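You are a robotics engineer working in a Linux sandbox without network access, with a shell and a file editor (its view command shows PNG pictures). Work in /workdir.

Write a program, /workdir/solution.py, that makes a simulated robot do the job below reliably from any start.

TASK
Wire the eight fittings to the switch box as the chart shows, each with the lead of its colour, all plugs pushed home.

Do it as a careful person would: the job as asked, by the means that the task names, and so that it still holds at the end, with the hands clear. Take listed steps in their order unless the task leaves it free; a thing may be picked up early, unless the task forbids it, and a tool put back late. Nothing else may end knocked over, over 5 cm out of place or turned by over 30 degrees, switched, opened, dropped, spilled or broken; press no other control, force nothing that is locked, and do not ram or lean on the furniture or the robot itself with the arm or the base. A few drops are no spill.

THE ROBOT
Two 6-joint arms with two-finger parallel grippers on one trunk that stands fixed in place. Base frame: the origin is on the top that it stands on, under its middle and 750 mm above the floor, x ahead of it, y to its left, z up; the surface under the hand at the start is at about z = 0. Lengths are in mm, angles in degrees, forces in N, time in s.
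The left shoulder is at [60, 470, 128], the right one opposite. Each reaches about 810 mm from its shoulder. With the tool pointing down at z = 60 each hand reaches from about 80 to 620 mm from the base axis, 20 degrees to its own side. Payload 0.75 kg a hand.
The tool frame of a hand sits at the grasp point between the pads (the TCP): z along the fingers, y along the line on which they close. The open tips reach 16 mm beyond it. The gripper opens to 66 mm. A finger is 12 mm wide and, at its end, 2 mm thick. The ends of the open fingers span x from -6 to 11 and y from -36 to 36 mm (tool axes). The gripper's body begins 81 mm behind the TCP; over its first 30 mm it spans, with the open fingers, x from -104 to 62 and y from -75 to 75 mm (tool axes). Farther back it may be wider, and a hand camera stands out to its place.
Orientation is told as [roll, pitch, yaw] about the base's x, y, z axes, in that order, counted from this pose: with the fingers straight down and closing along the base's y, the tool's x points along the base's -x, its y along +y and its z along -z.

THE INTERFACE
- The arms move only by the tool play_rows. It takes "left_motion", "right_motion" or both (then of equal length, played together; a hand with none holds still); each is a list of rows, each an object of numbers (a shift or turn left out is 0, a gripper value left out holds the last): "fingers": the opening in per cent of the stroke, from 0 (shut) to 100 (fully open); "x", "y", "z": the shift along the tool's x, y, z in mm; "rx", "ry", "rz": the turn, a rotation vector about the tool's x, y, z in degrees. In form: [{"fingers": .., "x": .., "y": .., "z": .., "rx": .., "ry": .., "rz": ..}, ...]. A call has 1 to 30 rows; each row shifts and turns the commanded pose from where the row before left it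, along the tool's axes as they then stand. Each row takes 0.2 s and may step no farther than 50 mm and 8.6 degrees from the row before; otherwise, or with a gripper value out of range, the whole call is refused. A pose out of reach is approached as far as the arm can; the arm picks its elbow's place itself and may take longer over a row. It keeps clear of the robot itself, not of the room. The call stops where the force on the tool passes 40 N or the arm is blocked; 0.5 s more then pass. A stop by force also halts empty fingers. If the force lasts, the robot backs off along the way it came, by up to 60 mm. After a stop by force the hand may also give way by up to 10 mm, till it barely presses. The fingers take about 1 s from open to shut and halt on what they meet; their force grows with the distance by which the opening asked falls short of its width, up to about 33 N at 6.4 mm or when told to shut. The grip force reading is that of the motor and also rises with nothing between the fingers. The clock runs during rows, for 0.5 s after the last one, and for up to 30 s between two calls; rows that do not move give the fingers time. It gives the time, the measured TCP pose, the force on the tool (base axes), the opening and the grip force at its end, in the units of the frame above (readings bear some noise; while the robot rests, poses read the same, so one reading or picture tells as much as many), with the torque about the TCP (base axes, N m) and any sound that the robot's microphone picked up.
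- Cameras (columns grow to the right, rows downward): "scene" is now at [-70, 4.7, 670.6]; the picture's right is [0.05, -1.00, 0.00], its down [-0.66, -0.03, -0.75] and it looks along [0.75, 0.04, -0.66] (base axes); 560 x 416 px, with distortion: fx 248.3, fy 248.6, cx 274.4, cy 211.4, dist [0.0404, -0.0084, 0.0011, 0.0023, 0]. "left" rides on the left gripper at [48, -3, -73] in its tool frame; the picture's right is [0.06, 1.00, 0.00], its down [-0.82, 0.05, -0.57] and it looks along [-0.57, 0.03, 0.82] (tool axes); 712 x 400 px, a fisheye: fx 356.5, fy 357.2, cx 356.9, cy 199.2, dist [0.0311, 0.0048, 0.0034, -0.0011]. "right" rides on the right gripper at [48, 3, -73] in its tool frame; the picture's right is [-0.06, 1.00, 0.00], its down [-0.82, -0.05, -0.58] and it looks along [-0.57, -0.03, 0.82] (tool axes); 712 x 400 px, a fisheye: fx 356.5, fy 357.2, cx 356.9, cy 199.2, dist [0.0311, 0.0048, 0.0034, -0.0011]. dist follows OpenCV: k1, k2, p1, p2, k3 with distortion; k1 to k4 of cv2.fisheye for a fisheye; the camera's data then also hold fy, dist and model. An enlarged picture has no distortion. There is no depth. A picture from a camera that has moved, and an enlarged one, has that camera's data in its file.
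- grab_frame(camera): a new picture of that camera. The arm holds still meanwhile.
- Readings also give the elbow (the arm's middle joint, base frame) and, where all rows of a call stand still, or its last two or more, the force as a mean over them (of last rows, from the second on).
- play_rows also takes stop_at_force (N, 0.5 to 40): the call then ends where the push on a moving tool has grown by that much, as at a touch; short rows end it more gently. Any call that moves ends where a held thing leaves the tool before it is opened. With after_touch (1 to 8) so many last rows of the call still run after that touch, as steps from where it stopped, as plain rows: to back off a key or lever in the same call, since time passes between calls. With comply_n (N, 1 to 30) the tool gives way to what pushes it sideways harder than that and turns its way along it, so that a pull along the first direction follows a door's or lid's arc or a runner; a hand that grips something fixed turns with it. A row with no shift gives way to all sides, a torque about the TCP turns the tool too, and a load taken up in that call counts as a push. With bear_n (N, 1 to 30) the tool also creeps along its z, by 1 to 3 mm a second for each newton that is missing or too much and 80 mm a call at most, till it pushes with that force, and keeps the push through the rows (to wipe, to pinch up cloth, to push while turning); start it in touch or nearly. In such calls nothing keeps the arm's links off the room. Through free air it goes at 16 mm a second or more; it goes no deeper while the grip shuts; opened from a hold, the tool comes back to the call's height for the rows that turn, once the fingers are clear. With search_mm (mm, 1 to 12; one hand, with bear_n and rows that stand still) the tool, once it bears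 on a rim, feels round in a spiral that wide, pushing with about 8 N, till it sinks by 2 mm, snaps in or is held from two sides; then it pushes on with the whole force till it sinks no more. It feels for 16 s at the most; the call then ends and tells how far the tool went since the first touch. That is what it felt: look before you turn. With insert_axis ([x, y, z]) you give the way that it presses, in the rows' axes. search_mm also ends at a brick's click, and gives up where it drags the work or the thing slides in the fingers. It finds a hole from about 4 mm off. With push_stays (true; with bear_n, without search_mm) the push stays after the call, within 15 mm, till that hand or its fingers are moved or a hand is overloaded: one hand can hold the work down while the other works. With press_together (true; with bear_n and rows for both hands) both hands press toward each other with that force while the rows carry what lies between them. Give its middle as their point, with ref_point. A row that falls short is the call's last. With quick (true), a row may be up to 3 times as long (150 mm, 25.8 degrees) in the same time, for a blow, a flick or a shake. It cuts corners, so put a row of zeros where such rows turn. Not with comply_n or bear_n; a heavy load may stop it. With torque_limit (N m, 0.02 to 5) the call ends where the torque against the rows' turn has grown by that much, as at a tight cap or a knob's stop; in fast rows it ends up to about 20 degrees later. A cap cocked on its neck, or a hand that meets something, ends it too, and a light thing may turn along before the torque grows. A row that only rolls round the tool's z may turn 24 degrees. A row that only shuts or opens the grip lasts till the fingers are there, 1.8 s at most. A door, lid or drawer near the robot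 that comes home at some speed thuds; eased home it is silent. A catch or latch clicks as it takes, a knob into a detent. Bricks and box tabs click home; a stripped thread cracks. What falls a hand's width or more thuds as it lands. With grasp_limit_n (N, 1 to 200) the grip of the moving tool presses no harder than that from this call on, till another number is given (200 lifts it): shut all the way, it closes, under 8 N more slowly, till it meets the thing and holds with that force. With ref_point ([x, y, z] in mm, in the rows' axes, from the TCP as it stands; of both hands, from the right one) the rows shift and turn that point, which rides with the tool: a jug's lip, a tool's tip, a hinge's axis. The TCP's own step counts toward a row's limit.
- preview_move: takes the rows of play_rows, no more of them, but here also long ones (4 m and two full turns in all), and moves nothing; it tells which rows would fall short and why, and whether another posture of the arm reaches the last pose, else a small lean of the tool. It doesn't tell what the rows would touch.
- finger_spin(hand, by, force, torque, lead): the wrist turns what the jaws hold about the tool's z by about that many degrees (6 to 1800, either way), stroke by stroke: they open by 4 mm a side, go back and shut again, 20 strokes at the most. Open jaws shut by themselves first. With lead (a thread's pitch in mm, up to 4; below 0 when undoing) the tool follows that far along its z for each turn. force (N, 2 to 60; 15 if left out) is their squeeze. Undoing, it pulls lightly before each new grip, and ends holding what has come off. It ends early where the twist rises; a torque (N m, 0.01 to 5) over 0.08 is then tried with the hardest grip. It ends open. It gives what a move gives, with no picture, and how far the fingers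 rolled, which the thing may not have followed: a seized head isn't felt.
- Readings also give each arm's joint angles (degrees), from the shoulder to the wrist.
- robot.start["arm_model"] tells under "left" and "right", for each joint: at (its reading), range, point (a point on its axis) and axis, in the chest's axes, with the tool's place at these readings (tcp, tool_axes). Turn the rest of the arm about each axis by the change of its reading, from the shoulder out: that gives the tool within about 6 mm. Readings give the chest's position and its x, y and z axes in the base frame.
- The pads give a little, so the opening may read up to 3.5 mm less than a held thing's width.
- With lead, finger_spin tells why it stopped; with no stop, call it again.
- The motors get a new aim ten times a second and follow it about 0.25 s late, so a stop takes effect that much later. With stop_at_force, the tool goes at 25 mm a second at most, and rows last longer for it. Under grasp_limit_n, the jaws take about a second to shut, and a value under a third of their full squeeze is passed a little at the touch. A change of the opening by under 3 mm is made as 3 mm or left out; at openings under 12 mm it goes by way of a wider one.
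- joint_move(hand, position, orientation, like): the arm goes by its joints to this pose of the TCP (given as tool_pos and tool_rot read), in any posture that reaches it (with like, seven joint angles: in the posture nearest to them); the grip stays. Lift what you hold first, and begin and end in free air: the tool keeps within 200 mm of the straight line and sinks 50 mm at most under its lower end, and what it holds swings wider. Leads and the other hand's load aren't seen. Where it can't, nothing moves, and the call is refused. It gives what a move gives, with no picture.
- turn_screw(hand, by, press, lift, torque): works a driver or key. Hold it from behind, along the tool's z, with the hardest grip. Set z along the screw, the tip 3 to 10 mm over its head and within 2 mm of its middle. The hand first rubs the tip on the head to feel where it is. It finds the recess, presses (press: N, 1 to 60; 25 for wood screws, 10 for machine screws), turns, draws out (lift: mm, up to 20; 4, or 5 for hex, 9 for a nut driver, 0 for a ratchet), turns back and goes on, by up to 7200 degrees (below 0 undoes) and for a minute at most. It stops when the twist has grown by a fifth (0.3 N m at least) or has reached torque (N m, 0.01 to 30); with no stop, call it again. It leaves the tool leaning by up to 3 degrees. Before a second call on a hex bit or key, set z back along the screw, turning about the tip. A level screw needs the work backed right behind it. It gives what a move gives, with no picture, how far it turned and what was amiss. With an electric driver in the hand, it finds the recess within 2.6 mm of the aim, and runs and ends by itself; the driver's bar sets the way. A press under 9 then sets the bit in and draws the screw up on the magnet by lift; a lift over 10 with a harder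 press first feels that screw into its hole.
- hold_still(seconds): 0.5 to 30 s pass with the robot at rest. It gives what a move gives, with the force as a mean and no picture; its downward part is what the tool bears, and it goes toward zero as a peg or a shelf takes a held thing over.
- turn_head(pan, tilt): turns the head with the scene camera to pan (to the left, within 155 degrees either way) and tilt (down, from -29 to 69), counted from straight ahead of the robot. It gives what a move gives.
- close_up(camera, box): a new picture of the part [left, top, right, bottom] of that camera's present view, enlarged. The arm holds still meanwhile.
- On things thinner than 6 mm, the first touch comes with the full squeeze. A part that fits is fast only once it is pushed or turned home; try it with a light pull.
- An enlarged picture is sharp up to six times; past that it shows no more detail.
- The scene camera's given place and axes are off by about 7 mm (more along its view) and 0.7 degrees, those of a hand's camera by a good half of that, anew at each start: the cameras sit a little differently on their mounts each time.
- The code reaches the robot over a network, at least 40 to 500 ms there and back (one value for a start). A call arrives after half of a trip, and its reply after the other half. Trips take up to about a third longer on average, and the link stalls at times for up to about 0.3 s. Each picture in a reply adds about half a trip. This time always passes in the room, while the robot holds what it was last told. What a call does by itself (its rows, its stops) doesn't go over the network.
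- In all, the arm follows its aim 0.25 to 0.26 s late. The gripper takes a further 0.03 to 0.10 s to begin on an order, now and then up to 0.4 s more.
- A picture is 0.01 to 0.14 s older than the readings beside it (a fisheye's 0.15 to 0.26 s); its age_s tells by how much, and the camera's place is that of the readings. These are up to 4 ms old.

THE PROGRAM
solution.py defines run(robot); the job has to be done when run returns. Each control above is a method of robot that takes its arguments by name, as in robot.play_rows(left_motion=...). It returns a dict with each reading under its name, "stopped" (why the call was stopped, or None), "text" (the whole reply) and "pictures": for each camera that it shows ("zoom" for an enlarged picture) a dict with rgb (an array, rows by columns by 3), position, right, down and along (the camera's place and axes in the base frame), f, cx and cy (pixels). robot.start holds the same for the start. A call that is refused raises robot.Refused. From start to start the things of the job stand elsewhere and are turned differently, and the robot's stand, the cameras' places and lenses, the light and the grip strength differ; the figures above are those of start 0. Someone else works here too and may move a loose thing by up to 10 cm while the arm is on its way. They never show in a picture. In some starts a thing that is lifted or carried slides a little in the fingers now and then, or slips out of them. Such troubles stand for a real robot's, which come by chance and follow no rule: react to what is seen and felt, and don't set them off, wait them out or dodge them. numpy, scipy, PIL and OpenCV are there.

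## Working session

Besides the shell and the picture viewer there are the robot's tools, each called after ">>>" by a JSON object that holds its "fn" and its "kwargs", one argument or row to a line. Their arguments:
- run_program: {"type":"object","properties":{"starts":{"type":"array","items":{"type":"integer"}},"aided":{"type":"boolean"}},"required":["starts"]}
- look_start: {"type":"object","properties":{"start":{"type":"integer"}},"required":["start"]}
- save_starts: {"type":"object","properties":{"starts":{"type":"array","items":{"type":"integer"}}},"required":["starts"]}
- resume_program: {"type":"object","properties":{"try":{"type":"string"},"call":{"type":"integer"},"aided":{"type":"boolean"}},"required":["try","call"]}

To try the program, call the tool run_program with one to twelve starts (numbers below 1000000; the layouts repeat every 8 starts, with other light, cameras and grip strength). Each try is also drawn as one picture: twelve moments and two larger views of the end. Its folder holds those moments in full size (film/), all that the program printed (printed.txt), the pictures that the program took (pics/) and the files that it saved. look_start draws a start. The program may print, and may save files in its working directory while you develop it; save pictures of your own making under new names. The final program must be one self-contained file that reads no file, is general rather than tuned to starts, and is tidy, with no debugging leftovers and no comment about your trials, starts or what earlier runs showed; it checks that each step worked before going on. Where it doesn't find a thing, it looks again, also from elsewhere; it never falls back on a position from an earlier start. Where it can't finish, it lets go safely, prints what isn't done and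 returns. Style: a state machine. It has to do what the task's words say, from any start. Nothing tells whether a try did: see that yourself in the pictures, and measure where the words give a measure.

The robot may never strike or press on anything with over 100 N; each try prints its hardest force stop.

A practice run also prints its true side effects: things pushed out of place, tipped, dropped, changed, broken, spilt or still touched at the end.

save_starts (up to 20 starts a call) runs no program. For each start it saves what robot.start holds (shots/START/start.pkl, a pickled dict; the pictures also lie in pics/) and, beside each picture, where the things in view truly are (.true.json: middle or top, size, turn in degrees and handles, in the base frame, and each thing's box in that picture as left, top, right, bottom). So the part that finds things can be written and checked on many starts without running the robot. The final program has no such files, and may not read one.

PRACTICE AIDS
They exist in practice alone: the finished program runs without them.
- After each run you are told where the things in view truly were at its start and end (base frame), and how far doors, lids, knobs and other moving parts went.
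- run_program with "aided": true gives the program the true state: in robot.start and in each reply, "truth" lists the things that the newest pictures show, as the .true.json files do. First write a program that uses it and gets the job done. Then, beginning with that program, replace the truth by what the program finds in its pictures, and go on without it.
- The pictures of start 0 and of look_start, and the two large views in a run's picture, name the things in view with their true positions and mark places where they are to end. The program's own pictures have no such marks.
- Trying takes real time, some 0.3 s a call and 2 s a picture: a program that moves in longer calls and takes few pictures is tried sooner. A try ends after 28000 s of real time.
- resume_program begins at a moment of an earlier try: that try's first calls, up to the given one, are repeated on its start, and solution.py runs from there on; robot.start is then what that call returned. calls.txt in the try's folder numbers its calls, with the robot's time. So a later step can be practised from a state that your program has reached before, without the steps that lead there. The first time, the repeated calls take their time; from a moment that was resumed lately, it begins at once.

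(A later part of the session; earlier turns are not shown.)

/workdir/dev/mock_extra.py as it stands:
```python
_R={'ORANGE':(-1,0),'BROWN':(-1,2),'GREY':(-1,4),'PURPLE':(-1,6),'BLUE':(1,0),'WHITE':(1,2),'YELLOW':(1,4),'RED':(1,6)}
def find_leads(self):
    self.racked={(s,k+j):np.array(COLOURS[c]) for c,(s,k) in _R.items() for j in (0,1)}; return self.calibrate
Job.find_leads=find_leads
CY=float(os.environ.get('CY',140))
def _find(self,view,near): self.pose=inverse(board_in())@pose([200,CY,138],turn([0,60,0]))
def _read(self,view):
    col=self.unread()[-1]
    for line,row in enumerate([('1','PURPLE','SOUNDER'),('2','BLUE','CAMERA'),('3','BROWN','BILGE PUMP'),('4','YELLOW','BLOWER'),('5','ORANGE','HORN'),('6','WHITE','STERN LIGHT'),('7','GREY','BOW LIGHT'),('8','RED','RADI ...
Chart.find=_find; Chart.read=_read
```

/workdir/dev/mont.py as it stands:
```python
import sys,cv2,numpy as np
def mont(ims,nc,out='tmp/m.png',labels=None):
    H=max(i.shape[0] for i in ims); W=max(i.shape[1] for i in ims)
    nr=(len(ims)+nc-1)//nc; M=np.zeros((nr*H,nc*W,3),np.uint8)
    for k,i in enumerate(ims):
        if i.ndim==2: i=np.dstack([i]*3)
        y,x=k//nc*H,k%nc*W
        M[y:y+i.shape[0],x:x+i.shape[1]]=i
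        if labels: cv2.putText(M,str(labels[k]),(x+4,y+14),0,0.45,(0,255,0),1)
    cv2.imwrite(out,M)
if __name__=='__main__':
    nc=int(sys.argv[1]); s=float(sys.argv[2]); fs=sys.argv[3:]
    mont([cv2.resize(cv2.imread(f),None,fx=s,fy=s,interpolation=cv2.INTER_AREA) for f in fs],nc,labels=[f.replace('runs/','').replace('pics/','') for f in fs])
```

```bash
cd /workdir; cat src/e_plug.py src/g_chart.py
```

```text
# ---------------------------------------------------------------- colours

def top_colour(view, plug):
    points = carried(plug, grid(BARREL_HEIGHT * UP, (7, 7), 1))
    return np.median(view.sample(view.rgb, points), (0, 1))


def white_in(view):
    """The colour that the labels' white has in a view of the board."""
    points = np.concatenate([grid(place, (10, 30), 1) for place, _ in WHOLE_MARKS if abs(place[1]) > 50])
    return np.percentile(view.sample(view.rgb, points)[view.inside(view.project(points))], 85, axis=0)


def unlike(shares, colour):
    """How far the colours of lit tops, given as shares of white, are from that of a lead."""
    seen, known = np.log(np.asarray(shares) + 0.05), np.log(np.array(COLOURS[colour]) + 0.05)
    brighter = (seen - known).mean(-1)
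    return np.hypot(length(seen - known - brighter[..., None]), 0.7 * brighter)


def likeness(shares, colour):
    """How well (0 to 1) colours, given as shares of white, pass for that of a lead in light or shade."""
    known = np.array(COLOURS[colour], np.float32)
    parts = np.stack([known, known ** 2 / known.max()])
    weights = np.clip(shares @ unit(parts).T / length(parts), 0.3, 1.25)
    misfits = length(shares[..., None, :] - weights[..., None] * parts) / (weights * length(parts))
    return np.exp(-(misfits.min(-1) / 0.16) ** 2).astype(np.float32)


# ---------------------------------------------------------------- a plug's pose

CONES = [  # barrel, pin and boot: the two ends (x, y, z, radius), the points to a side, and how sharp these are
    (np.array([[0, 0, 1, BARREL_RADIUS], [0, 0, 21.5, BARREL_RADIUS]]), 14, 0.12),
    (np.array([[0, 0, -6.5, 2.8], [0, 0, -1, 2.8]]), 4, 0.3),
    (np.array([[8, 0, BOOT_HEIGHT, 4.1], [19, 0, BOOT_HEIGHT, 3.0]]), 8, 0.12),
]
RIMS = [(BARREL_HEIGHT, TOP_RADIUS, 48, 1.0), (0, BARREL_RADIUS, 28, 0.4)]  # height, radius, points, sharpness
CORE = np.vstack([[(x, y, z) for x, y in ((3, 3), (3, -3), (-3, 3), (-3, -3)) for z in range(2, 23, 4)],
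                  [(x, 0, BOOT_HEIGHT) for x in range(9, 25, 2)]])


def in_plug(points):
    x, y, z = np.moveaxis(points, -1, 0)
    barrel = (np.hypot(x, y) < np.minimum(BARREL_RADIUS, TOP_RADIUS + (BARREL_HEIGHT - z) / 2) - 0.15) & (np.abs(z - 12) < 11.9)
    return barrel | ((np.hypot(y, z - BOOT_HEIGHT) < 4.7 - 0.1 * x) & (np.abs(x - 10) < 10))


def outline(view, plug):
    """The points of a plug's outline that a view can show, in its own frame, their normals in the picture and sharpness."""
    eye, lines = carried(inverse(plug), view.T[:3, 3]), []
    for ends, count, sharp in CONES:
        axis = np.linspace(*ends, count)
        for side in (-1, 1):
            out = side * unit(np.cross(ends[1, :3] - ends[0, :3], eye - axis[:, :3]))
            points = axis[:, :3] + axis[:, 3:] * out
            lines.append((points, np.gradient(points, axis=0), out, np.full(count, sharp)))
    for height, radius, count, sharp in RIMS:
        angles = np.linspace(0, 2 * np.pi, count, endpoint=False)
        out = np.c_[np.cos(angles), np.sin(angles), np.zeros(count)]
        lines.append((height * UP + radius * out, np.cross(UP, out), out, np.full(count, sharp)))
    points, along, out, sharp = (np.concatenate(part) for part in zip(*lines))
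    sight = points + np.array([0.7, 1.5, 3, 5, 8, 12, 17, 24])[:, None, None] * unit(eye - points)
    edge_on = (np.abs(unit(eye - points)[:, 2]) < 0.08) & (np.sum(out * (eye - points), 1) < -1)
    shown = ~in_plug(sight).any(0) & ~edge_on
    pixels, ahead, beyond = view.project(carried(plug, [points[shown], (points + along / 4)[shown], (points + out)[shown]]))
    normals = unit(ahead - pixels)[:, ::-1] * [1, -1]
    return points[shown], normals * np.sign(np.sum(normals * (beyond - pixels), 1))[:, None], sharp[shown]


class Edges:
    """How strongly a picture's colour steps across given lines; smooth shading does not count."""

    def __init__(self, view, blur):
        logs = np.log(view.rgb + 25)
        self.slopes = [[cv2.Sobel(cv2.GaussianBlur(logs, (0, 0), sigma), -1, *order) * blur / 8 for order in ((1, 0), (0, 1))]
                       for sigma in (blur, 3.5 * blur)]

    def across(self, pixels, normals):
        """The strength (0 to 1) of edges at a 2-D array of pixels."""
        at, u, v = pixels.astype(np.float32), normals[..., :1], normals[..., 1:]
        (x, y), (wide_x, wide_y) = ([cv2.remap(slope, at, None, cv2.INTER_LINEAR) for slope in pair] for pair in self.slopes)
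        return np.tanh(np.maximum(length(x * u + y * v) - length(y * u - x * v) - length(wide_x * u + wide_y * v), 0) / 0.02)


def scale_at(view, plug):
    """Pixels to the mm in an enlarged picture."""
    return view.f[0] / length(carried(plug, MIDDLE) - view.T[:3, 3])


def leniently(points, edges, colours):
    """A score from the mean edge strength at chosen points of an outline, and the mean likeness at chosen ones of the core."""
    return edges(slice(None)) * (0.5 + 0.5 * colours(slice(None)))


def strictly(points, edges, colours):
    """The like, but low unless boot, top and barrel all show."""
    boot, top = points[:, 0] > 7.5, points[:, 2] > 23
    parts = [edges(part) if part.sum() > 2 else 0.3 for part in (boot, top, ~boot & ~top)]
    return np.cbrt(parts[0] * parts[1] * parts[2] * colours(CORE[:, 0] > 7.5) * colours(CORE[:, 0] < 7.5))


def matches(view, colour, guesses, reach, step, judge):
    """The guesses, each moved across the view by up to reach mm to where it fits best, and their scores."""
    pitch, span = step * scale_at(view, guesses[0]), int(reach / step)
    edges, like = Edges(view, 0.8 * pitch), likeness(cv2.GaussianBlur(view.rgb, (0, 0), pitch) / view.white, colour)
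    pixels = np.stack(np.meshgrid(*(np.arange(0, size - 1, pitch) for size in view.grey.shape[::-1])), -1)
    maps = [edges.across(pixels, direction(22.5 * k)[:2]) for k in range(8)]
    maps.append(cv2.remap(like, pixels.astype(np.float32), None, cv2.INTER_LINEAR))
    maps = np.pad(np.array(maps, np.float32), ((0, 0), (span + 100,) * 2, (span + 100,) * 2), constant_values=0.2)

    def mean_over(points, layers):
        cells = np.clip(np.round(view.project(points) / pitch).astype(int), -99, np.array(pixels.shape[1::-1]) + 98) + 100
        total = np.zeros((2 * span + 1, 2 * span + 1), np.float32)
        for (j, i), k in zip(cells, layers):
            total += maps[k, i:i + 2 * span + 1, j:j + 2 * span + 1]
        return total / len(cells)

    poses, best, eye = [], [], view.T[:3, 3]
    for guess in guesses:
        points, normals, _ = outline(view, guess)
        layers = np.round(heading(normals.T) / 22.5).astype(int) % 8
        scores = judge(points, lambda part: mean_over(carried(guess, points[part]), layers[part]),
                       lambda part: mean_over(carried(guess, CORE[part]), itertools.repeat(8)))
        shift = (np.array(np.unravel_index(scores.argmax(), scores.shape))[::-1] - span) * pitch
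        middle = carried(guess, MIDDLE)
        swing = turn(np.degrees(np.cross(unit(middle - eye), view.rays(view.project(middle) + shift)[0])))
        poses.append(pose(eye, swing) @ pose(-eye) @ guess)
        best.append(scores.max())
    return np.array(poses), np.array(best)


def likely_poses(view, colour, guesses, reach, step=0.4):
    poses, scores = matches(view, colour, guesses, reach, step, leniently)
    return list(poses[np.argsort(-scores)])


def fitted(views, edges, plug, expected, leeway, bands=(1.2, 1.0, 0.8, 0.6, 0.45, 0.3, 0.25, 0.25)):
    """A plug's pose drawn onto the edges in the views, and how much of its outline shows there (0 to 1)."""
    for band in bands:
        rows, errors, shown = [np.diag(1 / leeway)], [gap(plug, expected) / leeway], []
        for view, edge in zip(views, edges):
            points, normals, sharp = outline(view, plug)
            pixels, scale = view.project(carried(plug, points)), scale_at(view, plug)
            inside = view.inside(pixels, 8)
            offsets = np.linspace(-band, band, 29)
            strength = edge.across(pixels + offsets[:, None, None] * scale * normals, normals)
            weights = strength ** 4 * (np.abs(np.arange(29)[:, None] - strength.argmax(0)) < 6) + 1e-12
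            error = offsets @ weights / weights.sum(0)
            trust = sharp * inside * np.minimum(strength.max(0) * 2, 1) / np.hypot(0.4 * band, error)
            moved = view.project([carried(nudged(plug, step), points) for step in np.eye(6) / 10])
            rows.append((np.sum((moved - pixels) * normals, 2) * 10 / scale * trust).T)
            errors.append(error * trust)
            shown += list(strength[7:22].max(0)[inside])
        plug = nudged(plug, np.linalg.lstsq(np.vstack(rows), np.concatenate(errors), rcond=None)[0])
    return plug, float(np.sum(shown) / max(len(shown), 50 * len(views)))


def varied(plug, turns, shifts=(np.zeros(3),)):
    """The pose turned about the middle of the plug's top and shifted, in all the given ways."""
    return [pose(shift) @ swung(plug, BARREL_HEIGHT * UP, vector) for vector in turns for shift in shifts]


def best_fit(views, starts, expected, leeway):
    """The plug's pose that suits the enlarged pictures best, from any of the starts, and its score (0 to 1).

    The leeway tells by how much it is likely to be shifted and turned from the expected pose.
    """
    edges = [Edges(view, max(1.2, 0.1 * scale_at(view, starts[0]))) for view in views]
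    fits = []
    for size in (2, 1, 0):
        fits += [fitted(views, edges, start, expected, np.array(leeway)) for start in starts]
        best = max(fits, key=lambda fit: fit[1])
        sight = (best[0][:3, 3] - views[0].T[:3, 3]) / 50
        starts = varied(best[0], np.vstack([np.eye(3), -np.eye(3)]) * 5 * size) + varied(best[0], [0 * UP], [size * sight, -size * sight])
        if best[1] > 0.86:
            break
    return best


def held_plug(zoom, colour, expected, hand, swing=24):
    """The pose of a plug in the fingers, where it may have slid and swung, and its score."""
    guesses = varied(expected, np.outer(np.arange(-swing, swing + 1, 4), hand[:3, 1]), np.outer([-6, -3, 0, 3, 6], zoom.T[:3, 2]))
    return best_fit([zoom], [expected] + likely_poses(zoom, colour, guesses, 10)[:6], expected, [2, 2, 2, 5, 5, 10])


def standing_plug(zooms, colour, place):
    """The pose of a plug that stands in a hole, however it is turned and though it may lean, and its score."""
    leans = [np.zeros(3)] + [lean * direction(azimuth) for lean in (14, 28) for azimuth in range(0, 360, 45)]
    guesses = [pose(place + length(lean) / 5 * UP, turn(lean) @ turn(azimuth * UP)) for lean in leans for azimuth in range(0, 360, 15)]
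    starts = [start for zoom in zooms for start in likely_poses(zoom, colour, guesses, 8, 0.6)[:4]]
    return best_fit(zooms, starts, pose(place + UP), [0.7, 0.7, 2, 1e3, 1e3, 1e3])


def any_way_round(middle):
    """Poses of a plug with its middle at a place, in all the ways that it can come to rest."""
    turns = [turn(lean * direction(azimuth)) @ turn(roll * UP) for lean in range(0, 121, 20) for roll in range(0, 360, 24)
             for azimuth in np.linspace(0, 360, max(1, round(18 * np.sin(np.radians(lean)))), endpoint=False)]
    return [pose(middle - R @ MIDDLE, R) for R in turns if R[2, 0] > -0.7]


def without(view, plugs):
    """The view with these plugs blotted out."""
    view = copy.copy(view)
    view.rgb = view.rgb.copy()
    for plug in plugs:
        ends = view.project(carried(plug, [4 * UP, 21 * UP]))
        if view.inside(ends, -100).all():
            cv2.line(view.rgb, *ends.astype(int).tolist(), (0, 0, 0), int(14 * scale_at(view, plug)))
    return view


def rating(view, edge, colour, plug):
    """How surely (0 to 1) a view shows a plug of this colour at the pose."""
    points, normals, _ = outline(view, plug)
    offsets = np.linspace(-0.4, 0.4, 5)[:, None, None] * scale_at(view, plug)
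    strength = edge.across(view.project(carried(plug, points)) + offsets * normals, normals).max(0)
    like = likeness(view.sample(view.rgb, carried(plug, CORE)[None])[0] / view.white, colour)
    return strictly(points, lambda part: strength[part].mean(), lambda part: like[part].mean())


def settled(views, colour, starts):
    """Rough poses of a plug drawn onto the edges in the views, each with its rating, the best first."""
    coarse, fine = ([Edges(view, max(1.2, blur * scale_at(view, starts[0]))) for view in views] for blur in (0.7, 0.1))
    fits, leeway = [], np.array([12, 12, 12, 30, 30, 30])
    for start in starts:
        plug = fitted(views, coarse, start, start, leeway, (3, 2.5, 2, 1.5))[0]
        plug = fitted(views, fine, plug, start, leeway, (1.5, 1.2, 1, 0.7, 0.5, 0.3))[0]
        fits.append((plug, np.mean([rating(view, edge, colour, plug) for view, edge in zip(views, fine)])))
    return sorted(fits, key=lambda fit: -fit[1])


def spread_out(poses, most):
    """The first of these poses of a plug, with no more than the given number at any one place."""
    kept = []
    for plug in poses:
        if len(kept) < 60 and sum(length(carried(plug, MIDDLE) - carried(other, MIDDLE)) < 18 for other in kept) < most:
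            kept.append(plug)
    return kept


def sightings(zoom, colour):
    """The places in a wide view where a loose plug may be, the likeliest first."""
    spots = zoom.at_height(np.array(list(itertools.product((1, 3, 5), repeat=2))) / 6 * zoom.grey.shape[::-1], PANEL_Z)
    poses, scores = map(np.concatenate, zip(*(matches(zoom, colour, any_way_round(spot), 34, 1.0, strictly) for spot in spots)))
    fits = settled([zoom], colour, spread_out(poses[np.argsort(-scores)], 4))
    likely = spread_out([plug for plug, score in fits if score > max(0.42, fits[0][1] - 0.12)], 1)
    return [zoom.at_height(zoom.project(carried(plug, MIDDLE)), PANEL_Z)[0] for plug in likely]


def loose_plug(zooms, colour, middle):
    """The pose of a plug that two or more views show somewhere near a place, and its rating."""
    eyes = np.array([zoom.T[:3, 3] for zoom in zooms])[:, None]
    for reach in (32, 6):
        poses, scores = map(np.array, zip(*(matches(zoom, colour, any_way_round(middle), reach, 0.9, strictly) for zoom in zooms)))
        rays = unit(poses[..., :3, :] @ [*MIDDLE, 1] - eyes)
        across = np.eye(3) - rays[..., None] * rays[..., None, :]
        middles = np.linalg.solve(across.sum(0) + 1e-4 * np.eye(3), (across @ eyes[..., None]).sum(0))[..., 0]
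        apart = length((across @ (middles - eyes)[..., None])[..., 0]).mean(0)
        order = np.argsort(np.minimum(apart / 30, 0.3) - scores.mean(0))[:16]
        middle = np.clip(middles[order[0]], middle - 45, middle + 45)
    starts = [pose(middles[k] - poses[0, k, :3, :3] @ MIDDLE, poses[0, k, :3, :3]) for k in order]
    best = settled(zooms, colour, starts)[0][0]
    turns = [np.zeros(3), *(angle * axis for axis in best[:3, :3].T for angle in (-20, 20, 180))]
    return settled(zooms, colour, [swung(best, MIDDLE, vector) for vector in turns])[0]


# ---------------------------------------------------------------- the chart

def printed(text, x, left, width, height):
    """A mark of dark lettering: natural in shape, and as large as fits the width and height."""
    ink = lettering(text, None, height, MARK_SCALE)
    if ink.shape[1] > width * MARK_SCALE or text.isdigit():
        ink = lettering(text, width, height if text.isdigit() else None, MARK_SCALE)
    return np.array([x, left + ink.shape[1] / MARK_SCALE / 2, 0]), 1 - np.pad(ink, 3 * MARK_SCALE)


class Chart:
    """The chart on its stand. Its frame has x down the sheet and y along the lines, from the sheet's middle."""

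    HEADINGS = [printed(*word) for word in (
        ("HIRE", -127, -191, 78, 23), ("BOAT", -127, -102, 90, 23), ("WIRING", -127, -2, 119, 23),
        ("SWITCH BOX", -102, -191.5, 89, 14), ("LEAD", -102, -81.5, 50, 14), ("FITTING", -102, 78, 69, 14))]
    COLUMNS = [list("12345678"), list(COLOURS), list(FITTINGS)]
    WORDS = [[printed(word, *layout) for word in words] for words, layout in
             zip(COLUMNS, ((-73.5, -158, 12.8, 23.2), (-74.7, -12, 70.5, 16), (-75.5, 78.3, 116, 18.6)))]
    LINE, HALF_SIZE, MIDDLE_Z, LEAN = np.array([28.9, 0, 0]), np.array([149, 210, 0]), 138, 60

    def __init__(self):
        self.pose = None
        self.scores = np.zeros((3, 8, 8))  # column, line, word

    def find(self, view, near):
        """Looks for the headings in a view that has the chart somewhere near a place."""
        most = 2
        for yaw, shift in itertools.product((0, 12, -12, 24, -24), (0, 45, -45, -90)):
            guess = pose([near[0] + shift, near[1], self.MIDDLE_Z], turn(yaw * UP) @ turn([0, self.LEAN, 0]))
            places, pixels = agreeing_marks(view.within(guess), 150, self.HEADINGS)
            if len(places) > most:
                most, self.pose = len(places), refitted(view, guess, places, pixels, [60, 150, 2, 0.5, 1, 10])

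    def read(self, view):
        for radius in (12, 6):
            facing = view.within(self.pose)
            found = [(place, *hit) for place, picture in self.HEADINGS for hit in find_mark(facing, place, picture, radius, 1, 1.5)]
            scores = np.zeros_like(self.scores)
            for column, line, word in np.ndindex(scores.shape):
                place, picture = self.WORDS[column][word]
                for seen, scores[column, line, word] in find_mark(facing, place + line * self.LINE, picture, radius, 1, 1.5):
                    found.append((place + line * self.LINE, seen, scores[column, line, word]))
            sure = np.array([(place, seen) for place, seen, score in found if score > 0.82]).reshape(-1, 2, 3)
            if len(sure) < 4:
                self.pose = None
                return
            self.pose = refitted(view, self.pose, sure[:, 0], facing.project(sure[:, 1]), [10, 10, 2, 0.5, 1, 2])
        self.scores = np.maximum(self.scores, scores)

    def words(self):
        return np.array([linear_sum_assignment(-scores)[1] for scores in self.scores])

    def unread(self):
        """The columns with an entry that is not read beyond doubt."""
        scores = np.take_along_axis(self.scores, self.words()[..., None], 2)[..., 0]
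        return np.flatnonzero(np.any(scores < np.maximum(0.8, self.scores.max(2) - 0.04), 1)).tolist()

    def lines(self):
        """Each line as (socket of the box, colour, fitting)."""
        return [tuple(words[k] for words, k in zip(self.COLUMNS, line)) for line in self.words().T]

    def middle(self, column):
        return carried(self.pose, self.WORDS[column][0][0] * [0, 1, 0])

    def distance(self, points):
        local = carried(inverse(self.pose), points)
        return length(local - np.clip(local, -self.HALF_SIZE, self.HALF_SIZE))
```

```bash
cd /workdir; cat src/h_plan.py src/z_run.py; cat dev/log.py dev/x6.py; cat dev/show3.py; cat mk.sh
```

```text
# ---------------------------------------------------------------- planning

PINCH = np.array([3.0, 0.0, 7.5])  # the point of the tool that is put on the barrel's axis
OPENING, HOLDING = 28, 14
GAPS = np.array([-148.0, -78, -8, 62, 132])  # between the fittings of a row
BODY = np.array([(x, y, -81) for x in (-104, -50, 0, 62) for y in range(-75, 76, 30)])


def finger_edges(z):
    """From where to where a finger reaches along the tool's x, and how thick it is."""
    return -1 - 0.17 * (16 - z), 9.4 + 0.35 * (16 - z), 2 + 0.41 * (16 - z)


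def hand_points(opening):
    z = np.array([16.0, 10, 3, -6, -18, -35, -60])
    low, high, thickness = finger_edges(z)
    return np.vstack([BODY, *(np.c_[x, side * (opening / 2 + out * thickness), z] for x in (low, high) for side in (-1, 1) for out in (0, 1))])


def hold(tilt, skew, back=0):
    """The hand's pose in the frame of the plug that it holds: by its middle, or higher where the boot is in the way."""
    R = from_angles([0, -tilt, 180 + skew])
    for height in np.arange(15, 26):
        grasp = pose(height * UP - R @ (PINCH + [0, 0, back]), R)
        x, y, z = carried(inverse(grasp), [MIDDLE + [d, 0, 0] for d in range(8, 21, 3)]).T
        low, high, _ = finger_edges(z)
        if not np.any((np.abs(y) > 4.5) & (x > low - 4.5) & (x < high + 4.5) & (z < 20.5) & (abs(wrapped(2 * skew)) > 60)):
            break
    return grasp


def unsteadiness(grasp):
    """What it costs to push a plug home with this hold."""
    tilt, height = lean_of(-grasp), carried(grasp, PINCH)[2]
    if tilt > 52 or height > 20.5:
        return np.inf
    return (tilt / 20) ** 2 + 4 * grasp[0, 1] ** 2 + (grasp[1, 1] > 0) + max(0, height - 17) ** 2 / 2


UPRIGHT_HOLDS = [hold(tilt, skew) for tilt in range(0, 46, 5) for skew in (*range(-30, 31, 10), *range(150, 211, 10))]
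ALL_HOLDS = [hold(tilt, skew, back) for back in (0, 3) for tilt in range(-90, 91, 10) for skew in range(0, 360, 15)]
ALL_HOLDS = [grasp for grasp in ALL_HOLDS if carried(grasp, PINCH)[2] < 23]


def cable_azimuth(socket, other):
    """The way that a cable is to leave a socket for the other one, so as to keep off the rest, and the leeway in that."""
    here, there = SOCKETS[socket], SOCKETS[other]
    side, away = np.sign(here[1]), np.sign(here[0] - there[0])
    taut = length(here - there) > 190
    if socket in FITTINGS:
        return heading([0.45 * away * (not taut), side]), 25
    passage = GAPS[np.argmin(np.abs(GAPS - here[0] + 10 * away))]
    return heading([passage + (24 if taut else 8) * away - here[0], 74 * side]), 7


def berth(hole, rest, partner):
    """The way that a cable would leave a rail's hole, and a cost for its strain, given how its plugs lay at rest."""
    shift, apart, side = length((rest[:3, 3] - RAILS[hole])[:2]), partner[:3, 3] - RAILS[hole], hole[0]
    if shift < 70:
        return heading(rest[:3, 0]), (shift / 50) ** 2
    if abs(apart[1]) < 40:
        return 90 * side, 2 + ((length(apart) - 35) / 40) ** 2
    return heading([np.sign(apart[0]), 0.25 * side]), 2 + ((length(apart) - 205) / 40) ** 2


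def urgency(lead):
    """Leads from the middle of a rail go first, as that leaves the others room to swing; then the nearer ones."""
    x = sum(RAILS[plug.place][0] for plug in lead)
    return -lead[0].place[0], abs(x) > 140, x


class Planner:
    """Chooses how an arm holds a plug and how it sets it down, among the other plugs."""

    def __init__(self, arm, others):
        self.arm = arm
        tops = [carried(other, BARREL_HEIGHT * UP) for other in others]
        self.blocks = np.vstack([BLOCKS, *((x, y, 6, 6, z) for x, y, z in tops)])
        self.points = {opening: hand_points(opening) for opening in (OPENING, HOLDING)}

    def room(self, T, opening):
        """How near the hand comes to anything that stands on the table."""
        points = carried(T, self.points[opening])[:, None]
        beyond = np.dstack([np.abs(points[..., :2] - self.blocks[:, :2]) - self.blocks[:, 2:4], points[..., 2] - self.blocks[:, 4]])
        return np.min(length(np.maximum(beyond, 0)) + np.minimum(beyond.max(2), 0))

    def awkwardness(self, T, lift, opening):
        """What it costs to work with the hand at a pose and up to lift mm above it."""
        spare = self.arm.spare(raised(T, lift))
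        twist = abs(wrapped(heading(T[:3, 1]) - 90 - heading(T[:3, 3] - self.arm.shoulder)))
        if spare < 4 or twist > 150 or self.arm.wrist_bend(T) < 0.25:
            return np.inf
        room, clearance = self.room(T, opening), self.arm.clearance(T)
        if room < -0.5 or clearance < 35:
            return np.inf
        near = max(0, 60 - clearance) ** 2 / 80 + max(0, 3.5 - room) ** 2 / 2
        return max(0, 25 - spare) ** 2 / 100 + max(0, twist - 110) ** 2 / 400 + near

    def seating(self, grasp, socket, other, bound=np.inf):
        """The cost and the plug's pose for pushing it into a socket with this hold."""
        (azimuth, leeway), steady, best = cable_azimuth(socket, other), unsteadiness(grasp), (np.inf, None)
        for off in sorted(range(-4 * leeway, 4 * leeway + 1, leeway // 2), key=abs):
            if steady + (off / leeway) ** 2 < min(best[0], bound):
                end = upright(SOCKETS[socket], azimuth + off)
                cost = steady + (off / leeway) ** 2 + self.awkwardness(end @ grasp, 30, HOLDING)
                best = min(best, (cost, end), key=lambda plan: plan[0])
        return best

    def standing(self, grasp, berths, bound=np.inf):
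        """The cost, the hole and the plug's pose, leaning if need be, for setting its pin in a rail with this hold."""
        best = (np.inf, None, None)
        options = [(strain + (off / 30) ** 2 + (lean / 12) ** 2, hole, azimuth + off, lean) for hole, azimuth, strain in berths
                   for off in range(-120, 121, 20) for lean in range(-40, 41, 10)]
        for cost, hole, azimuth, lean in sorted(options):
            if cost >= min(best[0], bound):
                break
            end = upright(RAILS[hole] + 2 * UP, azimuth)
            entry = swung(end, TIP, lean * unit((end @ grasp)[:3, 1] * [1, 1, 0]))
            cost += sum(self.awkwardness(T, 25, HOLDING) for T in (raised(entry, 4) @ grasp, pivoted(entry @ grasp, grasp, end))) / 2
            best = min(best, (cost, hole, entry), key=lambda plan: plan[0])
        return best

    def taking(self, plug, holds, sequel):
        """The cost and the hold that suit a plug's pose best, together with the sequel(hold, bound)."""
        best = (np.inf, None)
        for grasp in holds:
            cost = self.awkwardness(plug @ grasp, 45, OPENING)
            if cost < best[0]:
                best = min(best, (cost + sequel(grasp, best[0] - cost), grasp), key=lambda plan: plan[0])
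        return best


def pivoted(hand, grasp, plug):
    """The hand, shifted but not turned, once the plug that it pinches has swung to this pose."""
    pivot = carried(grasp, PINCH) * UP
    return pose(carried(plug, pivot) - hand[:3, :3] @ carried(inverse(grasp), pivot), hand[:3, :3])


def run(robot):
    Job(robot).work()


import pickle, time, functools
np.set_printoptions(precision=1,suppress=True,linewidth=200)
LOG=[]; OUT=open('log.txt','w'); NOW={'state':'','job':None}
def say(*a): print(*a,file=OUT); OUT.flush()
def _wrap(owner,name,after):
    f=owner[name] if isinstance(owner,dict) else getattr(owner,name)
    @functools.wraps(f)
    def g(*a,**k):
        r=f(*a,**k)
        try: after(r,*a,**k)
        except Exception as e: say('LOGERR',name,repr(e))
        return r
    owner.__setitem__(name,g) if isinstance(owner,dict) else setattr(owner,name,g)
def sm(v): return v if v is None or isinstance(v,dict) else {**v.__dict__,'rgb':cv2.imencode('.jpg',v.rgb.astype(np.uint8),[cv2.IMWRITE_JPEG_QUALITY,96])[1],'grey':0}
def _pic(v,a):
    for e in LOG[-14:]: e[3],e[4]=sm(e[3]),sm(e[4])
    LOG.append([NOW['state'],a.hand,a.mount,v,None,None]); NOW['h']=a.hand
def _fix(n,a,v,wide=0): LOG[-1][1]=a.hand; say('    [%d] marks'%(len(LOG)-1),n,'corr',gap(NOW['h'],a.hand))
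def _zoom(z,a,*r):
    if LOG[-1][4] is not None: LOG.append(list(LOG[-1]))
    LOG[-1][4]=z
def _fit(kind):
    def f(r,z,c,P,*a):
        T=r[0]; zs=z if isinstance(z,list) else [z]
        for e in LOG[-len(zs):]: e[5]=T
        sh=top_colour(zs[-1],T)/zs[-1].white; u={k:float(unlike(sh,k)) for k in COLOURS}
        say('    [%d] plug %.2f'%(len(LOG)-1,r[1]),T[:3,3],np.degrees(T[:2,2]),kind,'lean %.0f boot %.0f'%(lean_of(T),heading(T[:3,0])),*(('off',(inverse(P)@T)[:3,3],turn_of((inverse(P)@T)[:3,:3]),'hold',carried(inverse(T)@a[0],PINCH),'%.0f'%lean_of(-inverse(T)@a[0])) if kind=='held' else ('col %.2f %s'%(u[c],'' if min(u,key=u.get)==c else min(u,key=u.get)),)))
    return f
def _send(r,a,rows,**k):
    x=[l[:110] for l in r['text'].split('\n') if l and not l.startswith(('left','right','chest','head','time','stops so'))]
    if x or r['stopped']: say('    !!',r['time'],r['stopped'],x)
def _st(tag): return lambda r,a,*x,**k: say('   ',tag,'t',a.reply['time'],a.hand[:3,3],to_angles(a.hand[:3,:3]),'F',a.reply[a.side+'_wrist_force'],'w',a.width,'' if r is None else '%.1f'%r,*(('cmd %.0f'%x[2],'tip',carried(a.hand,x[0])) if tag=='press' else ()))
def _way(r,j,arm):
    if r[1] is None: say('    way',arm.side,'none')
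    else: say('    way',arm.side,'%.1f'%r[0],to_angles(r[1][:3,:3]),'h %.0f'%carried(r[1],PINCH)[2])
_wrap(Arm,'picture',_pic); _wrap(Arm,'fix',_fix); _wrap(Arm,'zoom',_zoom); _wrap(Arm,'send',_send)
for _n in ('grip','press','trim'): _wrap(Arm,_n,_st(_n))
def _sink(r,a,p,h): say('    sink %.1f'%h,carried(a.hand,p),'F',a.reply[a.side+'_wrist_force'])
def _land(r,a,p,pl): say('    land',r)
def _carry(r,j): say('    end',j.hole,'boot %.0f lean %.0f'%(heading(j.end[:3,0]),lean_of(j.end)),'want %.0f'%cable_azimuth(j.plug.goal,j.plug.partner.goal)[0],'spare %.0f'%j.arm.spare(j.end@inverse(j.held)))
_wrap(Arm,'sink',_sink); _wrap(Arm,'land',_land); _wrap(Job,'best_way',_way); _wrap(Job,'carry',_carry)
def _ord(r,j): B=inverse(j.arm.base); C=B@j.arm.chart.pose; say('    board',B[:3,3],'%.1f'%heading(B[:3,0]),'chart',C[:3,3],'%.1f'%(heading(C[:3,1])-90))
_wrap(Job,'order_leads',_ord)
for _n in ('held','standing','loose'): _wrap(globals(),_n+'_plug',_fit(_n))
_wrap(globals(),'sightings',lambda r,z,c:say('    [%d] sightings'%(len(LOG)-1),r[:3]))
def _state(name):
    f=getattr(Job,name)
    @functools.wraps(f)
    def g(self):
        NOW['state']=name; p=self.plug
        if name not in('choose',): say(name,'t',max(a.reply['time'] for a in self.arms.values()),*((p.colour,p.place,'->',p.goal,self.arm.side) if p and name in('locate','search') else ()))
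        NOW['prev']=name
        try: return f(self)
        except Trouble as e: say('  TROUBLE',e); raise
    setattr(Job,name,g)
def dump():
    with open('log.pkl','wb') as f:
        for t,h,m,v,z,T in LOG: pickle.dump((t,h,m,sm(v),sm(z),T),f)
def overview(self):
    a=self.arm; s=1 if self.plug.pose[1,3]>0 else -1; a.move(a.highest(a.hand,40),a.seeing(np.array([0,150*s,30]),-90*SIDES[a.side],270,0,(-0.42,0,0.9)),pace=45,fingers=66); NOW['state']='overview'; self.look()
def guarded(f):
    import traceback
    try: f()
    except Exception as e: say(traceback.format_exc()); print('CRASH',repr(e)[:200],traceback.extract_tb(e.__traceback__)[-1].lineno)
    finally: dump()
STATES='find_board find_leads calibrate read_chart order_leads choose plan locate search grasp lift tow carry sweep enter seat stand release check inspect recover finish'.split()

_rel=Job.release
def release(self):
    r=_rel(self)
    if self.plug.partner.home and self.plug.home: overview(self)
    return r
Job.release=release
_rec=Job.recover
def recover(self):
    r=_rec(self)
    if self.plug and self.held is None: overview(self)
    return r
Job.recover=recover
for _n in STATES: _state(_n)
def run(robot): guarded(Job(robot).work)
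# python3 dev/show3.py kind scale ncols run:ids[,ids] ...
exec(open('/workdir/dev/lib.py').read())
kind=sys.argv[1]; sc=float(sys.argv[2]); nc=int(sys.argv[3]); ims=[];labs=[]
for a in sys.argv[4:]:
    r,ids=a.split(':')
    for t in ids.split(','):
        tag,hand,mount,v,z,T=pickle.load(open(glob.glob('/workdir/runs/%s'%r)[0]+'/it/%s.pkl'%t,'rb'))
        w=asview(z if kind in 'zZ' else v)
        if w is None: continue
        im=bgr(w)
        if T is not None and kind in 'zv':
            dots(im,w.project(carried(T,[[6*np.cos(a),6*np.sin(a),24] for a in np.arange(0,6.28,.26)])),r=2 if kind=='z' else 1); dots(im,w.project(carried(T,[[d,0,12] for d in range(8,30,2)])),(0,255,0),2 if kind=='z' else 1); dots(im,w.project(carried(T,[[0,0,-d] for d in range(0,10,2)])),(255,255,0),2 if kind=='z' else 1)
        ims.append(cv2.resize(im,None,fx=sc,fy=sc,interpolation=cv2.INTER_AREA)); labs.append('%s %s %s'%(r[-1],t,tag))
mont(ims,nc,labels=labs)
#!/bin/bash
cd /workdir; cat src/[a-y]_*.py dev/log.py dev/$1.py > solution.py; python3 -m py_compile solution.py && wc -l solution.py; date
```

```bash
cd /workdir; cat runs/025_start56/log.txt; cat dev/lib.py; ls runs/025_start56 runs/025_start56/it; python3 dev/show3.py v 0.6 3 025_start56:4,5,6,9,10,11,16,17,18
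```

```text
find_board t 0.0
find_leads t 6.0
calibrate t 6.0
    [0] marks 25 corr [24.3  3.   3.1  4.  -0.4  3.4]
    [1] marks 21 corr [-1.4 -3.4 -5.7 -1.   0.5 -0.1]
    [2] marks 17 corr [-3.5  4.1 -0.3  0.5  0.1 -0.2]
    [3] marks 24 corr [ 3.9  0.5  1.  -0.3  0.5 -0.5]
    [4] marks 0 corr [0. 0. 0. 0. 0. 0.]
    [5] marks 26 corr [18.9  2.1 -1.3  0.   0.6  1.7]
    [6] marks 26 corr [ 2.2 -0.1 -0.6 -0.5 -0.   0.1]
    [7] marks 16 corr [ 0.3  0.8 -0.5  0.1 -0.   0.1]
    [8] marks 22 corr [-0.2  0.3 -0.1  0.  -0.  -0.1]
    [9] marks 8 corr [ 0.3 -0.5  0.4 -0.1 -0.1 -0. ]
read_chart t 39.4
    [10] marks 0 corr [0. 0. 0. 0. 0. 0.]
  TROUBLE the left arm cannot reach that far
recover t 43.5
find_board t 43.5
find_leads t 52.8
calibrate t 52.8
    [11] marks 21 corr [ 6.8 -3.6 -0.8 -0.1 -0.4 -1. ]
    [12] marks 16 corr [ 5.9 -2.5  2.7  0.5 -0.6 -0.4]
    [13] marks 11 corr [ 1.3 -1.1  0.5  0.1  0.3 -0.2]
    [14] marks 10 corr [ 2.  -2.5  0.3 -0.   0.2 -0.4]
    [15] marks 0 corr [0. 0. 0. 0. 0. 0.]
    [16] marks 0 corr [0. 0. 0. 0. 0. 0.]
    [17] marks 0 corr [0. 0. 0. 0. 0. 0.]
    [18] marks 0 corr [0. 0. 0. 0. 0. 0.]
    [19] marks 0 corr [0. 0. 0. 0. 0. 0.]
    [20] marks 0 corr [0. 0. 0. 0. 0. 0.]
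  TROUBLE the left camera does not find its bearings
recover t 86.3
find_board t 86.3
find_leads t 92.0
calibrate t 92.0
    [21] marks 16 corr [ 1.4 -0.6 -2.7 -0.1  0.5  0.4]
    [22] marks 10 corr [ 4.8 -3.4  1.   0.2 -0.2 -0.1]
    [23] marks 12 corr [ 1.3 -0.5  1.   0.2 -0.  -0. ]
    [24] marks 15 corr [ 1.2 -0.2 -1.5  0.3  0.6 -0.4]
    [25] marks 0 corr [0. 0. 0. 0. 0. 0.]
    [26] marks 0 corr [0. 0. 0. 0. 0. 0.]
    [27] marks 0 corr [0. 0. 0. 0. 0. 0.]
    [28] marks 0 corr [0. 0. 0. 0. 0. 0.]
    [29] marks 0 corr [0. 0. 0. 0. 0. 0.]
    [30] marks 0 corr [0. 0. 0. 0. 0. 0.]
  TROUBLE the left camera does not find its bearings
recover t 124.8
finish t 124.8
import glob,sys,pickle,os,time
sys.path.insert(0,'/workdir/dev')
for _f in sorted(glob.glob('/workdir/src/[a-y]_*.py')): exec(compile(open(_f).read(),_f,'exec'))
from mont import mont
np.set_printoptions(precision=2,suppress=True,linewidth=200)
def asview(d):
    if not d: return None
    v=View.__new__(View); v.__dict__.update(d); v.rgb=(cv2.imdecode(v.rgb,1) if v.rgb.ndim<3 else v.rgb).astype(np.float32); v.grey=v.rgb.mean(2); return v
def bgr(v): return np.ascontiguousarray(v.rgb[...,::-1]).clip(0,255).astype(np.uint8)
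def dots(im,px,col=(0,0,255),r=1):
    for p in np.asarray(px).reshape(-1,2):
        if np.all(np.abs(p)<5000): cv2.circle(im,tuple(np.round(p*8).astype(int)),r*8,col,-1,cv2.LINE_AA,3)
def scatter(x,y,c,label='',size=420):
    x,y,c=map(np.asarray,(x,y,c)); im=np.full((size,size,3),255,np.uint8)
    lo=np.array([x.min(),y.min()]); hi=np.array([x.max(),y.max()]); lo,hi=lo-.07*(hi-lo),hi+.07*(hi-lo)
    P=lambda a,b:(int((a-lo[0])/(hi[0]-lo[0])*size),int(size-(b-lo[1])/(hi[1]-lo[1])*size))
    for k in (0,1):
        st=min([s for s in (.1,.2,.5,1,2,5,10,20,50,100) if (hi[k]-lo[k])/s<11])
        for v in np.arange(np.ceil(lo[k]/st)*st,hi[k],st):
            a,b=(P(v,lo[1]),P(v,hi[1])) if k==0 else (P(lo[0],v),P(hi[0],v)); cv2.line(im,a,b,(215,215,215)); cv2.putText(im,'%g'%round(v,2),(a[0]+1,a[1]-3),0,.35,(0,0,0))
    col=cv2.applyColorMap(((c-c.min())/(np.ptp(c)+1e-9)*255).astype(np.uint8),cv2.COLORMAP_JET)[:,0]
    for a,b,k in zip(x,y,col): cv2.circle(im,P(a,b),3,k.tolist(),-1,cv2.LINE_AA)
    cv2.putText(im,label+' c:%.1f..%.1f'%(c.min(),c.max()),(30,14),0,.45,(0,0,0)); return im
runs/025_start56:
calls.txt
film
film.png
it
log.txt
pics
printed.txt
solution.py

runs/025_start56/it:
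0.pkl
1.pkl
10.pkl
11.pkl
12.pkl
13.pkl
14.pkl
15.pkl
16.pkl
17.pkl
18.pkl
19.pkl
2.pkl
20.pkl
21.pkl
22.pkl
23.pkl
24.pkl
25.pkl
26.pkl
27.pkl
28.pkl
29.pkl
3.pkl
30.pkl
4.pkl
5.pkl
6.pkl
7.pkl
8.pkl
9.pkl
```

View /workdir/tmp/m.png

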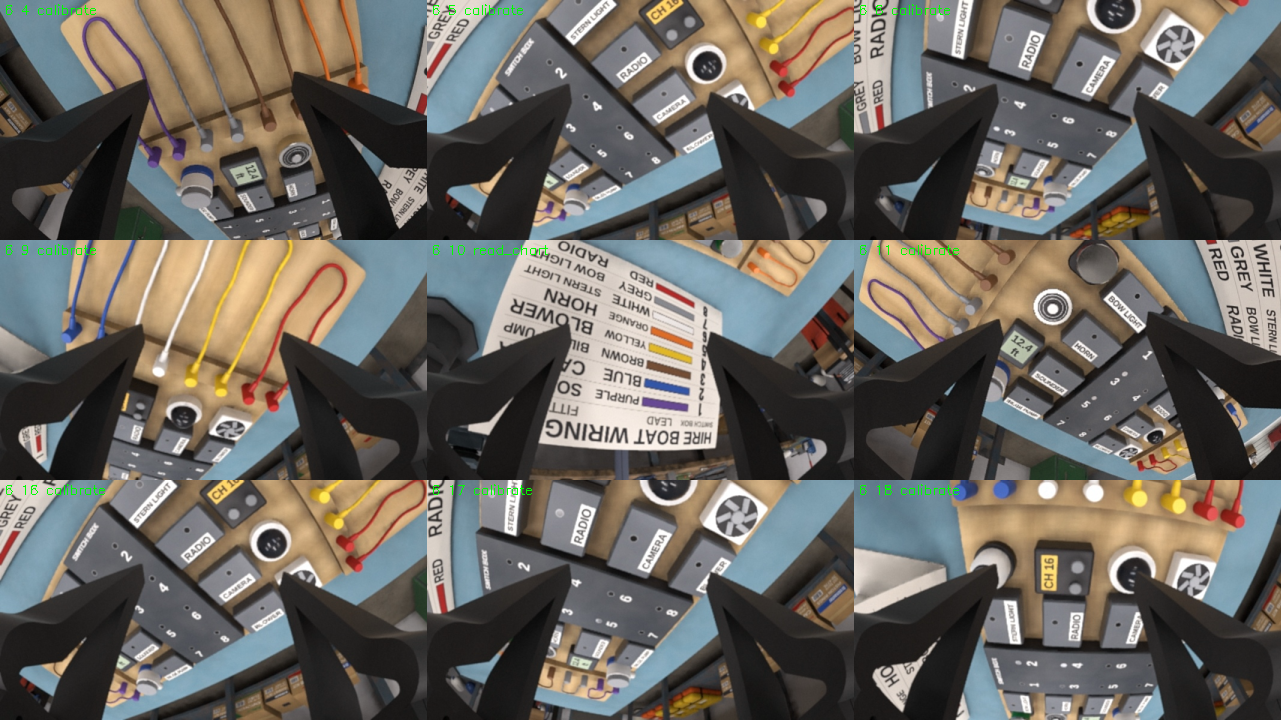

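```bash
cd /workdir; cat dev/mock.py; grep -h "board" runs/025_start*/log.txt | grep chart; grep -A4 "^read_chart" runs/025_start*/log.txt | cut -c1-150
```

```text
"""Kinematic dry run: python3 dev/mock.py start [start ...]"""
import sys,os,pickle,runpy,traceback
os.chdir('/workdir/tmp')
src=open('/workdir/solution.py').read()
B={0:(510.5,97.6,.9),1:(460,25,0),2:(465.5,48.8,2.6),3:(462,31.2,1.1),4:(460,25,0),5:(460,25,0),6:(466,9.7,1.1),7:(466.5,49.1,.9)}
exec(src)
class Mock:
    class Refused(Exception): pass
    def __init__(s,k):
        s.start=pickle.load(open(f'/workdir/shots/{k}/start.pkl','rb')); s.r=dict(s.start); s.r['text']=''; s.arm={d:Arm(s,d) for d in SIDES}; s.k=k; s.low=[]
    def play_rows(s,**k):
        for d in SIDES:
            a=s.arm[d]
            for row in k.get(d+'_motion',[]):
                v=np.array([row.get(n,0) for n in('x','y','z','rx','ry','rz')]); assert length(v[:3])<=50 and length(v[3:])<=8.6
                T=a.read@pose(v[:3],turn(v[3:])); q=a.chain.solve(T,a.q)
                if q is None: print('  mock: unreachable',T[:3,3]); continue
                a.chart=CH; c=a.clearance(T)
                if c<45: s.low.append((NOW['state'],round(c)))
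                a.q,a.read=q,T; s.r['time']=round(s.r['time']+.2,1)
                if 'fingers' in row: s.r[d+'_gripper_width']=max(row['fingers']*.66,12.5)
            s.r[d+'_tool_pos']=a.read[:3,3]; s.r[d+'_tool_rot']=to_angles(a.read[:3,:3]); s.r[d+'_joint angles']=np.insert(a.q,2,0)
        s.r['time']=round(s.r['time']+.8,1); return dict(s.r)
    def turn_head(s,**k): return s.r
    def hold_still(s,**k): return s.r
    def grab_frame(s,camera): return s.start
    def close_up(s,camera,box): return {'pictures':{'zoom':s.start['pictures'][camera]}}
Arm.play=lambda s,q:(np.zeros(6),np.zeros(6))
Arm.fix=lambda s,v,wide=0:10
def _press(s,p,d,f): s.move(raised(s.hand,-d)); s.reply['text']='snap'
Arm.press=_press
_wrap(Arm,'press',_st('press'))
_init=Job.__init__
def init(s,r): _init(s,r); NOW['job']=s
Job.__init__=init
held_plug=lambda z,c,P,*a,**k:(P,1.0)
def standing_plug(zs,c,place):
    p=NOW['job'].plug; h=heading(p.pose[:3,0])
    if p.place in RAILS and p.partner.place in SOCKETS: h=heading([np.sign(p.partner.pose[0,3]-place[0]),.27*p.place[0]])
    return upright(place,h),1.0
loose_plug=lambda zs,c,m:(NOW['job'].plug.pose,1.0)
white_in=lambda v:np.full(3,200.)
top_colour=lambda v,P:np.array(COLOURS[NOW['job'].plug.colour])*200
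for _n in ('held','standing','loose'): _wrap(globals(),_n+'_plug',_fit(_n))
fingertip_shift=lambda *a:(np.zeros(3),1)
dump=lambda:0
if os.path.exists('/workdir/dev/mock_extra.py'): exec(open('/workdir/dev/mock_extra.py').read())
for k in map(int,sys.argv[1:]):
    BB=eval(os.environ['B']) if 'B' in os.environ else B[k%8]; board_in=lambda *a:upright([*BB[:2],0],BB[2])
    CH=Chart(); CH.pose=pose([200,CY,138],turn([0,60,0])); m=Mock(k); print('start',k); run(m); print('  time',m.r['time'],'low',{t:min(c for u,c in m.low if u==t) for t,_ in m.low})
    board [466.8  14.9   0.7] -0.9 chart [204.4 -70.3 136.7] -1.3
    board [466.9  50.    0.3] 2.7 chart [191.4 132.7 138.4] -4.0
    board [454.4  39.8   0.7] 1.9 chart [189.7  25.3 137.3] 5.5
    board [466.2  24.3   1.1] -0.1 chart [208.3  18.5 138.2] 3.5
    board [462.5  28.1   0.1] 0.2 chart [204.7  54.  138. ] -5.3
    board [473.    0.1   0.3] 0.0 chart [204.6 -32.7 136.6] 0.2
    board [467.3  51.8   0.2] 1.3 chart [203.8  49.2 139.1] -4.8
runs/025_start56/log.txt:read_chart t 39.4
runs/025_start56/log.txt-    [10] marks 0 corr [0. 0. 0. 0. 0. 0.]
runs/025_start56/log.txt-  TROUBLE the left arm cannot reach that far
runs/025_start56/log.txt-recover t 43.5
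runs/025_start56/log.txt-find_board t 43.5
--
runs/025_start57/log.txt:read_chart t 47.9
runs/025_start57/log.txt-    [10] marks 6 corr [ 0.2 -0.1  0.2 -0.1 -0.1 -0. ]
runs/025_start57/log.txt-    [11] marks 17 corr [-0.1 -0.2  0.3 -0.1 -0.  -0.1]
runs/025_start57/log.txt-order_leads t 71.9
runs/025_start57/log.txt-    board [466.8  14.9   0.7] -0.9 chart [204.4 -70.3 136.7] -1.3
--
runs/025_start58/log.txt:read_chart t 47.0
runs/025_start58/log.txt-    [10] marks 6 corr [-1.3 -1.6  0.1 -0.   0.2 -0.1]
runs/025_start58/log.txt-    [11] marks 14 corr [ 0.4  0.3 -0.4 -0.   0.2  0.1]
runs/025_start58/log.txt-    [12] marks 8 corr [-0.3 -0.4 -0.2  0.   0.  -0.1]
runs/025_start58/log.txt-order_leads t 64.0
--
runs/025_start59/log.txt:read_chart t 46.6
runs/025_start59/log.txt-    [10] marks 3 corr [ 0.5  0.6 -0.1  0.  -0.1  0. ]
runs/025_start59/log.txt-    [11] marks 17 corr [ 0.6 -0.6 -0.2  0.   0.1  0. ]
runs/025_start59/log.txt-    [12] marks 18 corr [-0.8 -0.8  0.2  0.1  0.1  0. ]
runs/025_start59/log.txt-order_leads t 67.8
--
runs/025_start60/log.txt:read_chart t 41.5
runs/025_start60/log.txt-    [10] marks 7 corr [ 1.3 -1.4  0.3 -0.2 -0.1  0.1]
runs/025_start60/log.txt-    [11] marks 16 corr [ 0.3 -0.7 -0.4 -0.1  0.3 -0. ]
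runs/025_start60/log.txt-    [12] marks 19 corr [ 0.2 -1.2  0.4  0.1 -0.1 -0.1]
runs/025_start60/log.txt-order_leads t 66.0
--
runs/025_start61/log.txt:read_chart t 44.5
runs/025_start61/log.txt-    [10] marks 6 corr [-0.2  0.5  0.  -0.1 -0.1 -0.1]
runs/025_start61/log.txt-    [11] marks 20 corr [ 0.7 -0.  -0.2  0.   0.  -0. ]
runs/025_start61/log.txt-order_leads t 57.3
runs/025_start61/log.txt-    board [462.5  28.1   0.1] 0.2 chart [204.7  54.  138. ] -5.3
--
runs/025_start62/log.txt:read_chart t 40.6
runs/025_start62/log.txt-    [10] marks 6 corr [-0.2  0.5  0.2 -0.1 -0.  -0.1]
runs/025_start62/log.txt-    [11] marks 15 corr [ 0.6  0.3 -0.1 -0.   0.1 -0. ]
runs/025_start62/log.txt-    [12] marks 16 corr [-0.6 -1.2  0.4 -0.2  0.2 -0.2]
runs/025_start62/log.txt-order_leads t 65.0
--
runs/025_start63/log.txt:read_chart t 43.5
runs/025_start63/log.txt-    [10] marks 6 corr [-0.2 -0.8 -0.1 -0.   0.  -0. ]
runs/025_start63/log.txt-    [11] marks 18 corr [ 0.2  0.  -0.1  0.   0.  -0. ]
runs/025_start63/log.txt-order_leads t 56.8
runs/025_start63/log.txt-    board [467.3  51.8   0.2] 1.3 chart [203.8  49.2 139.1] -4.8
```

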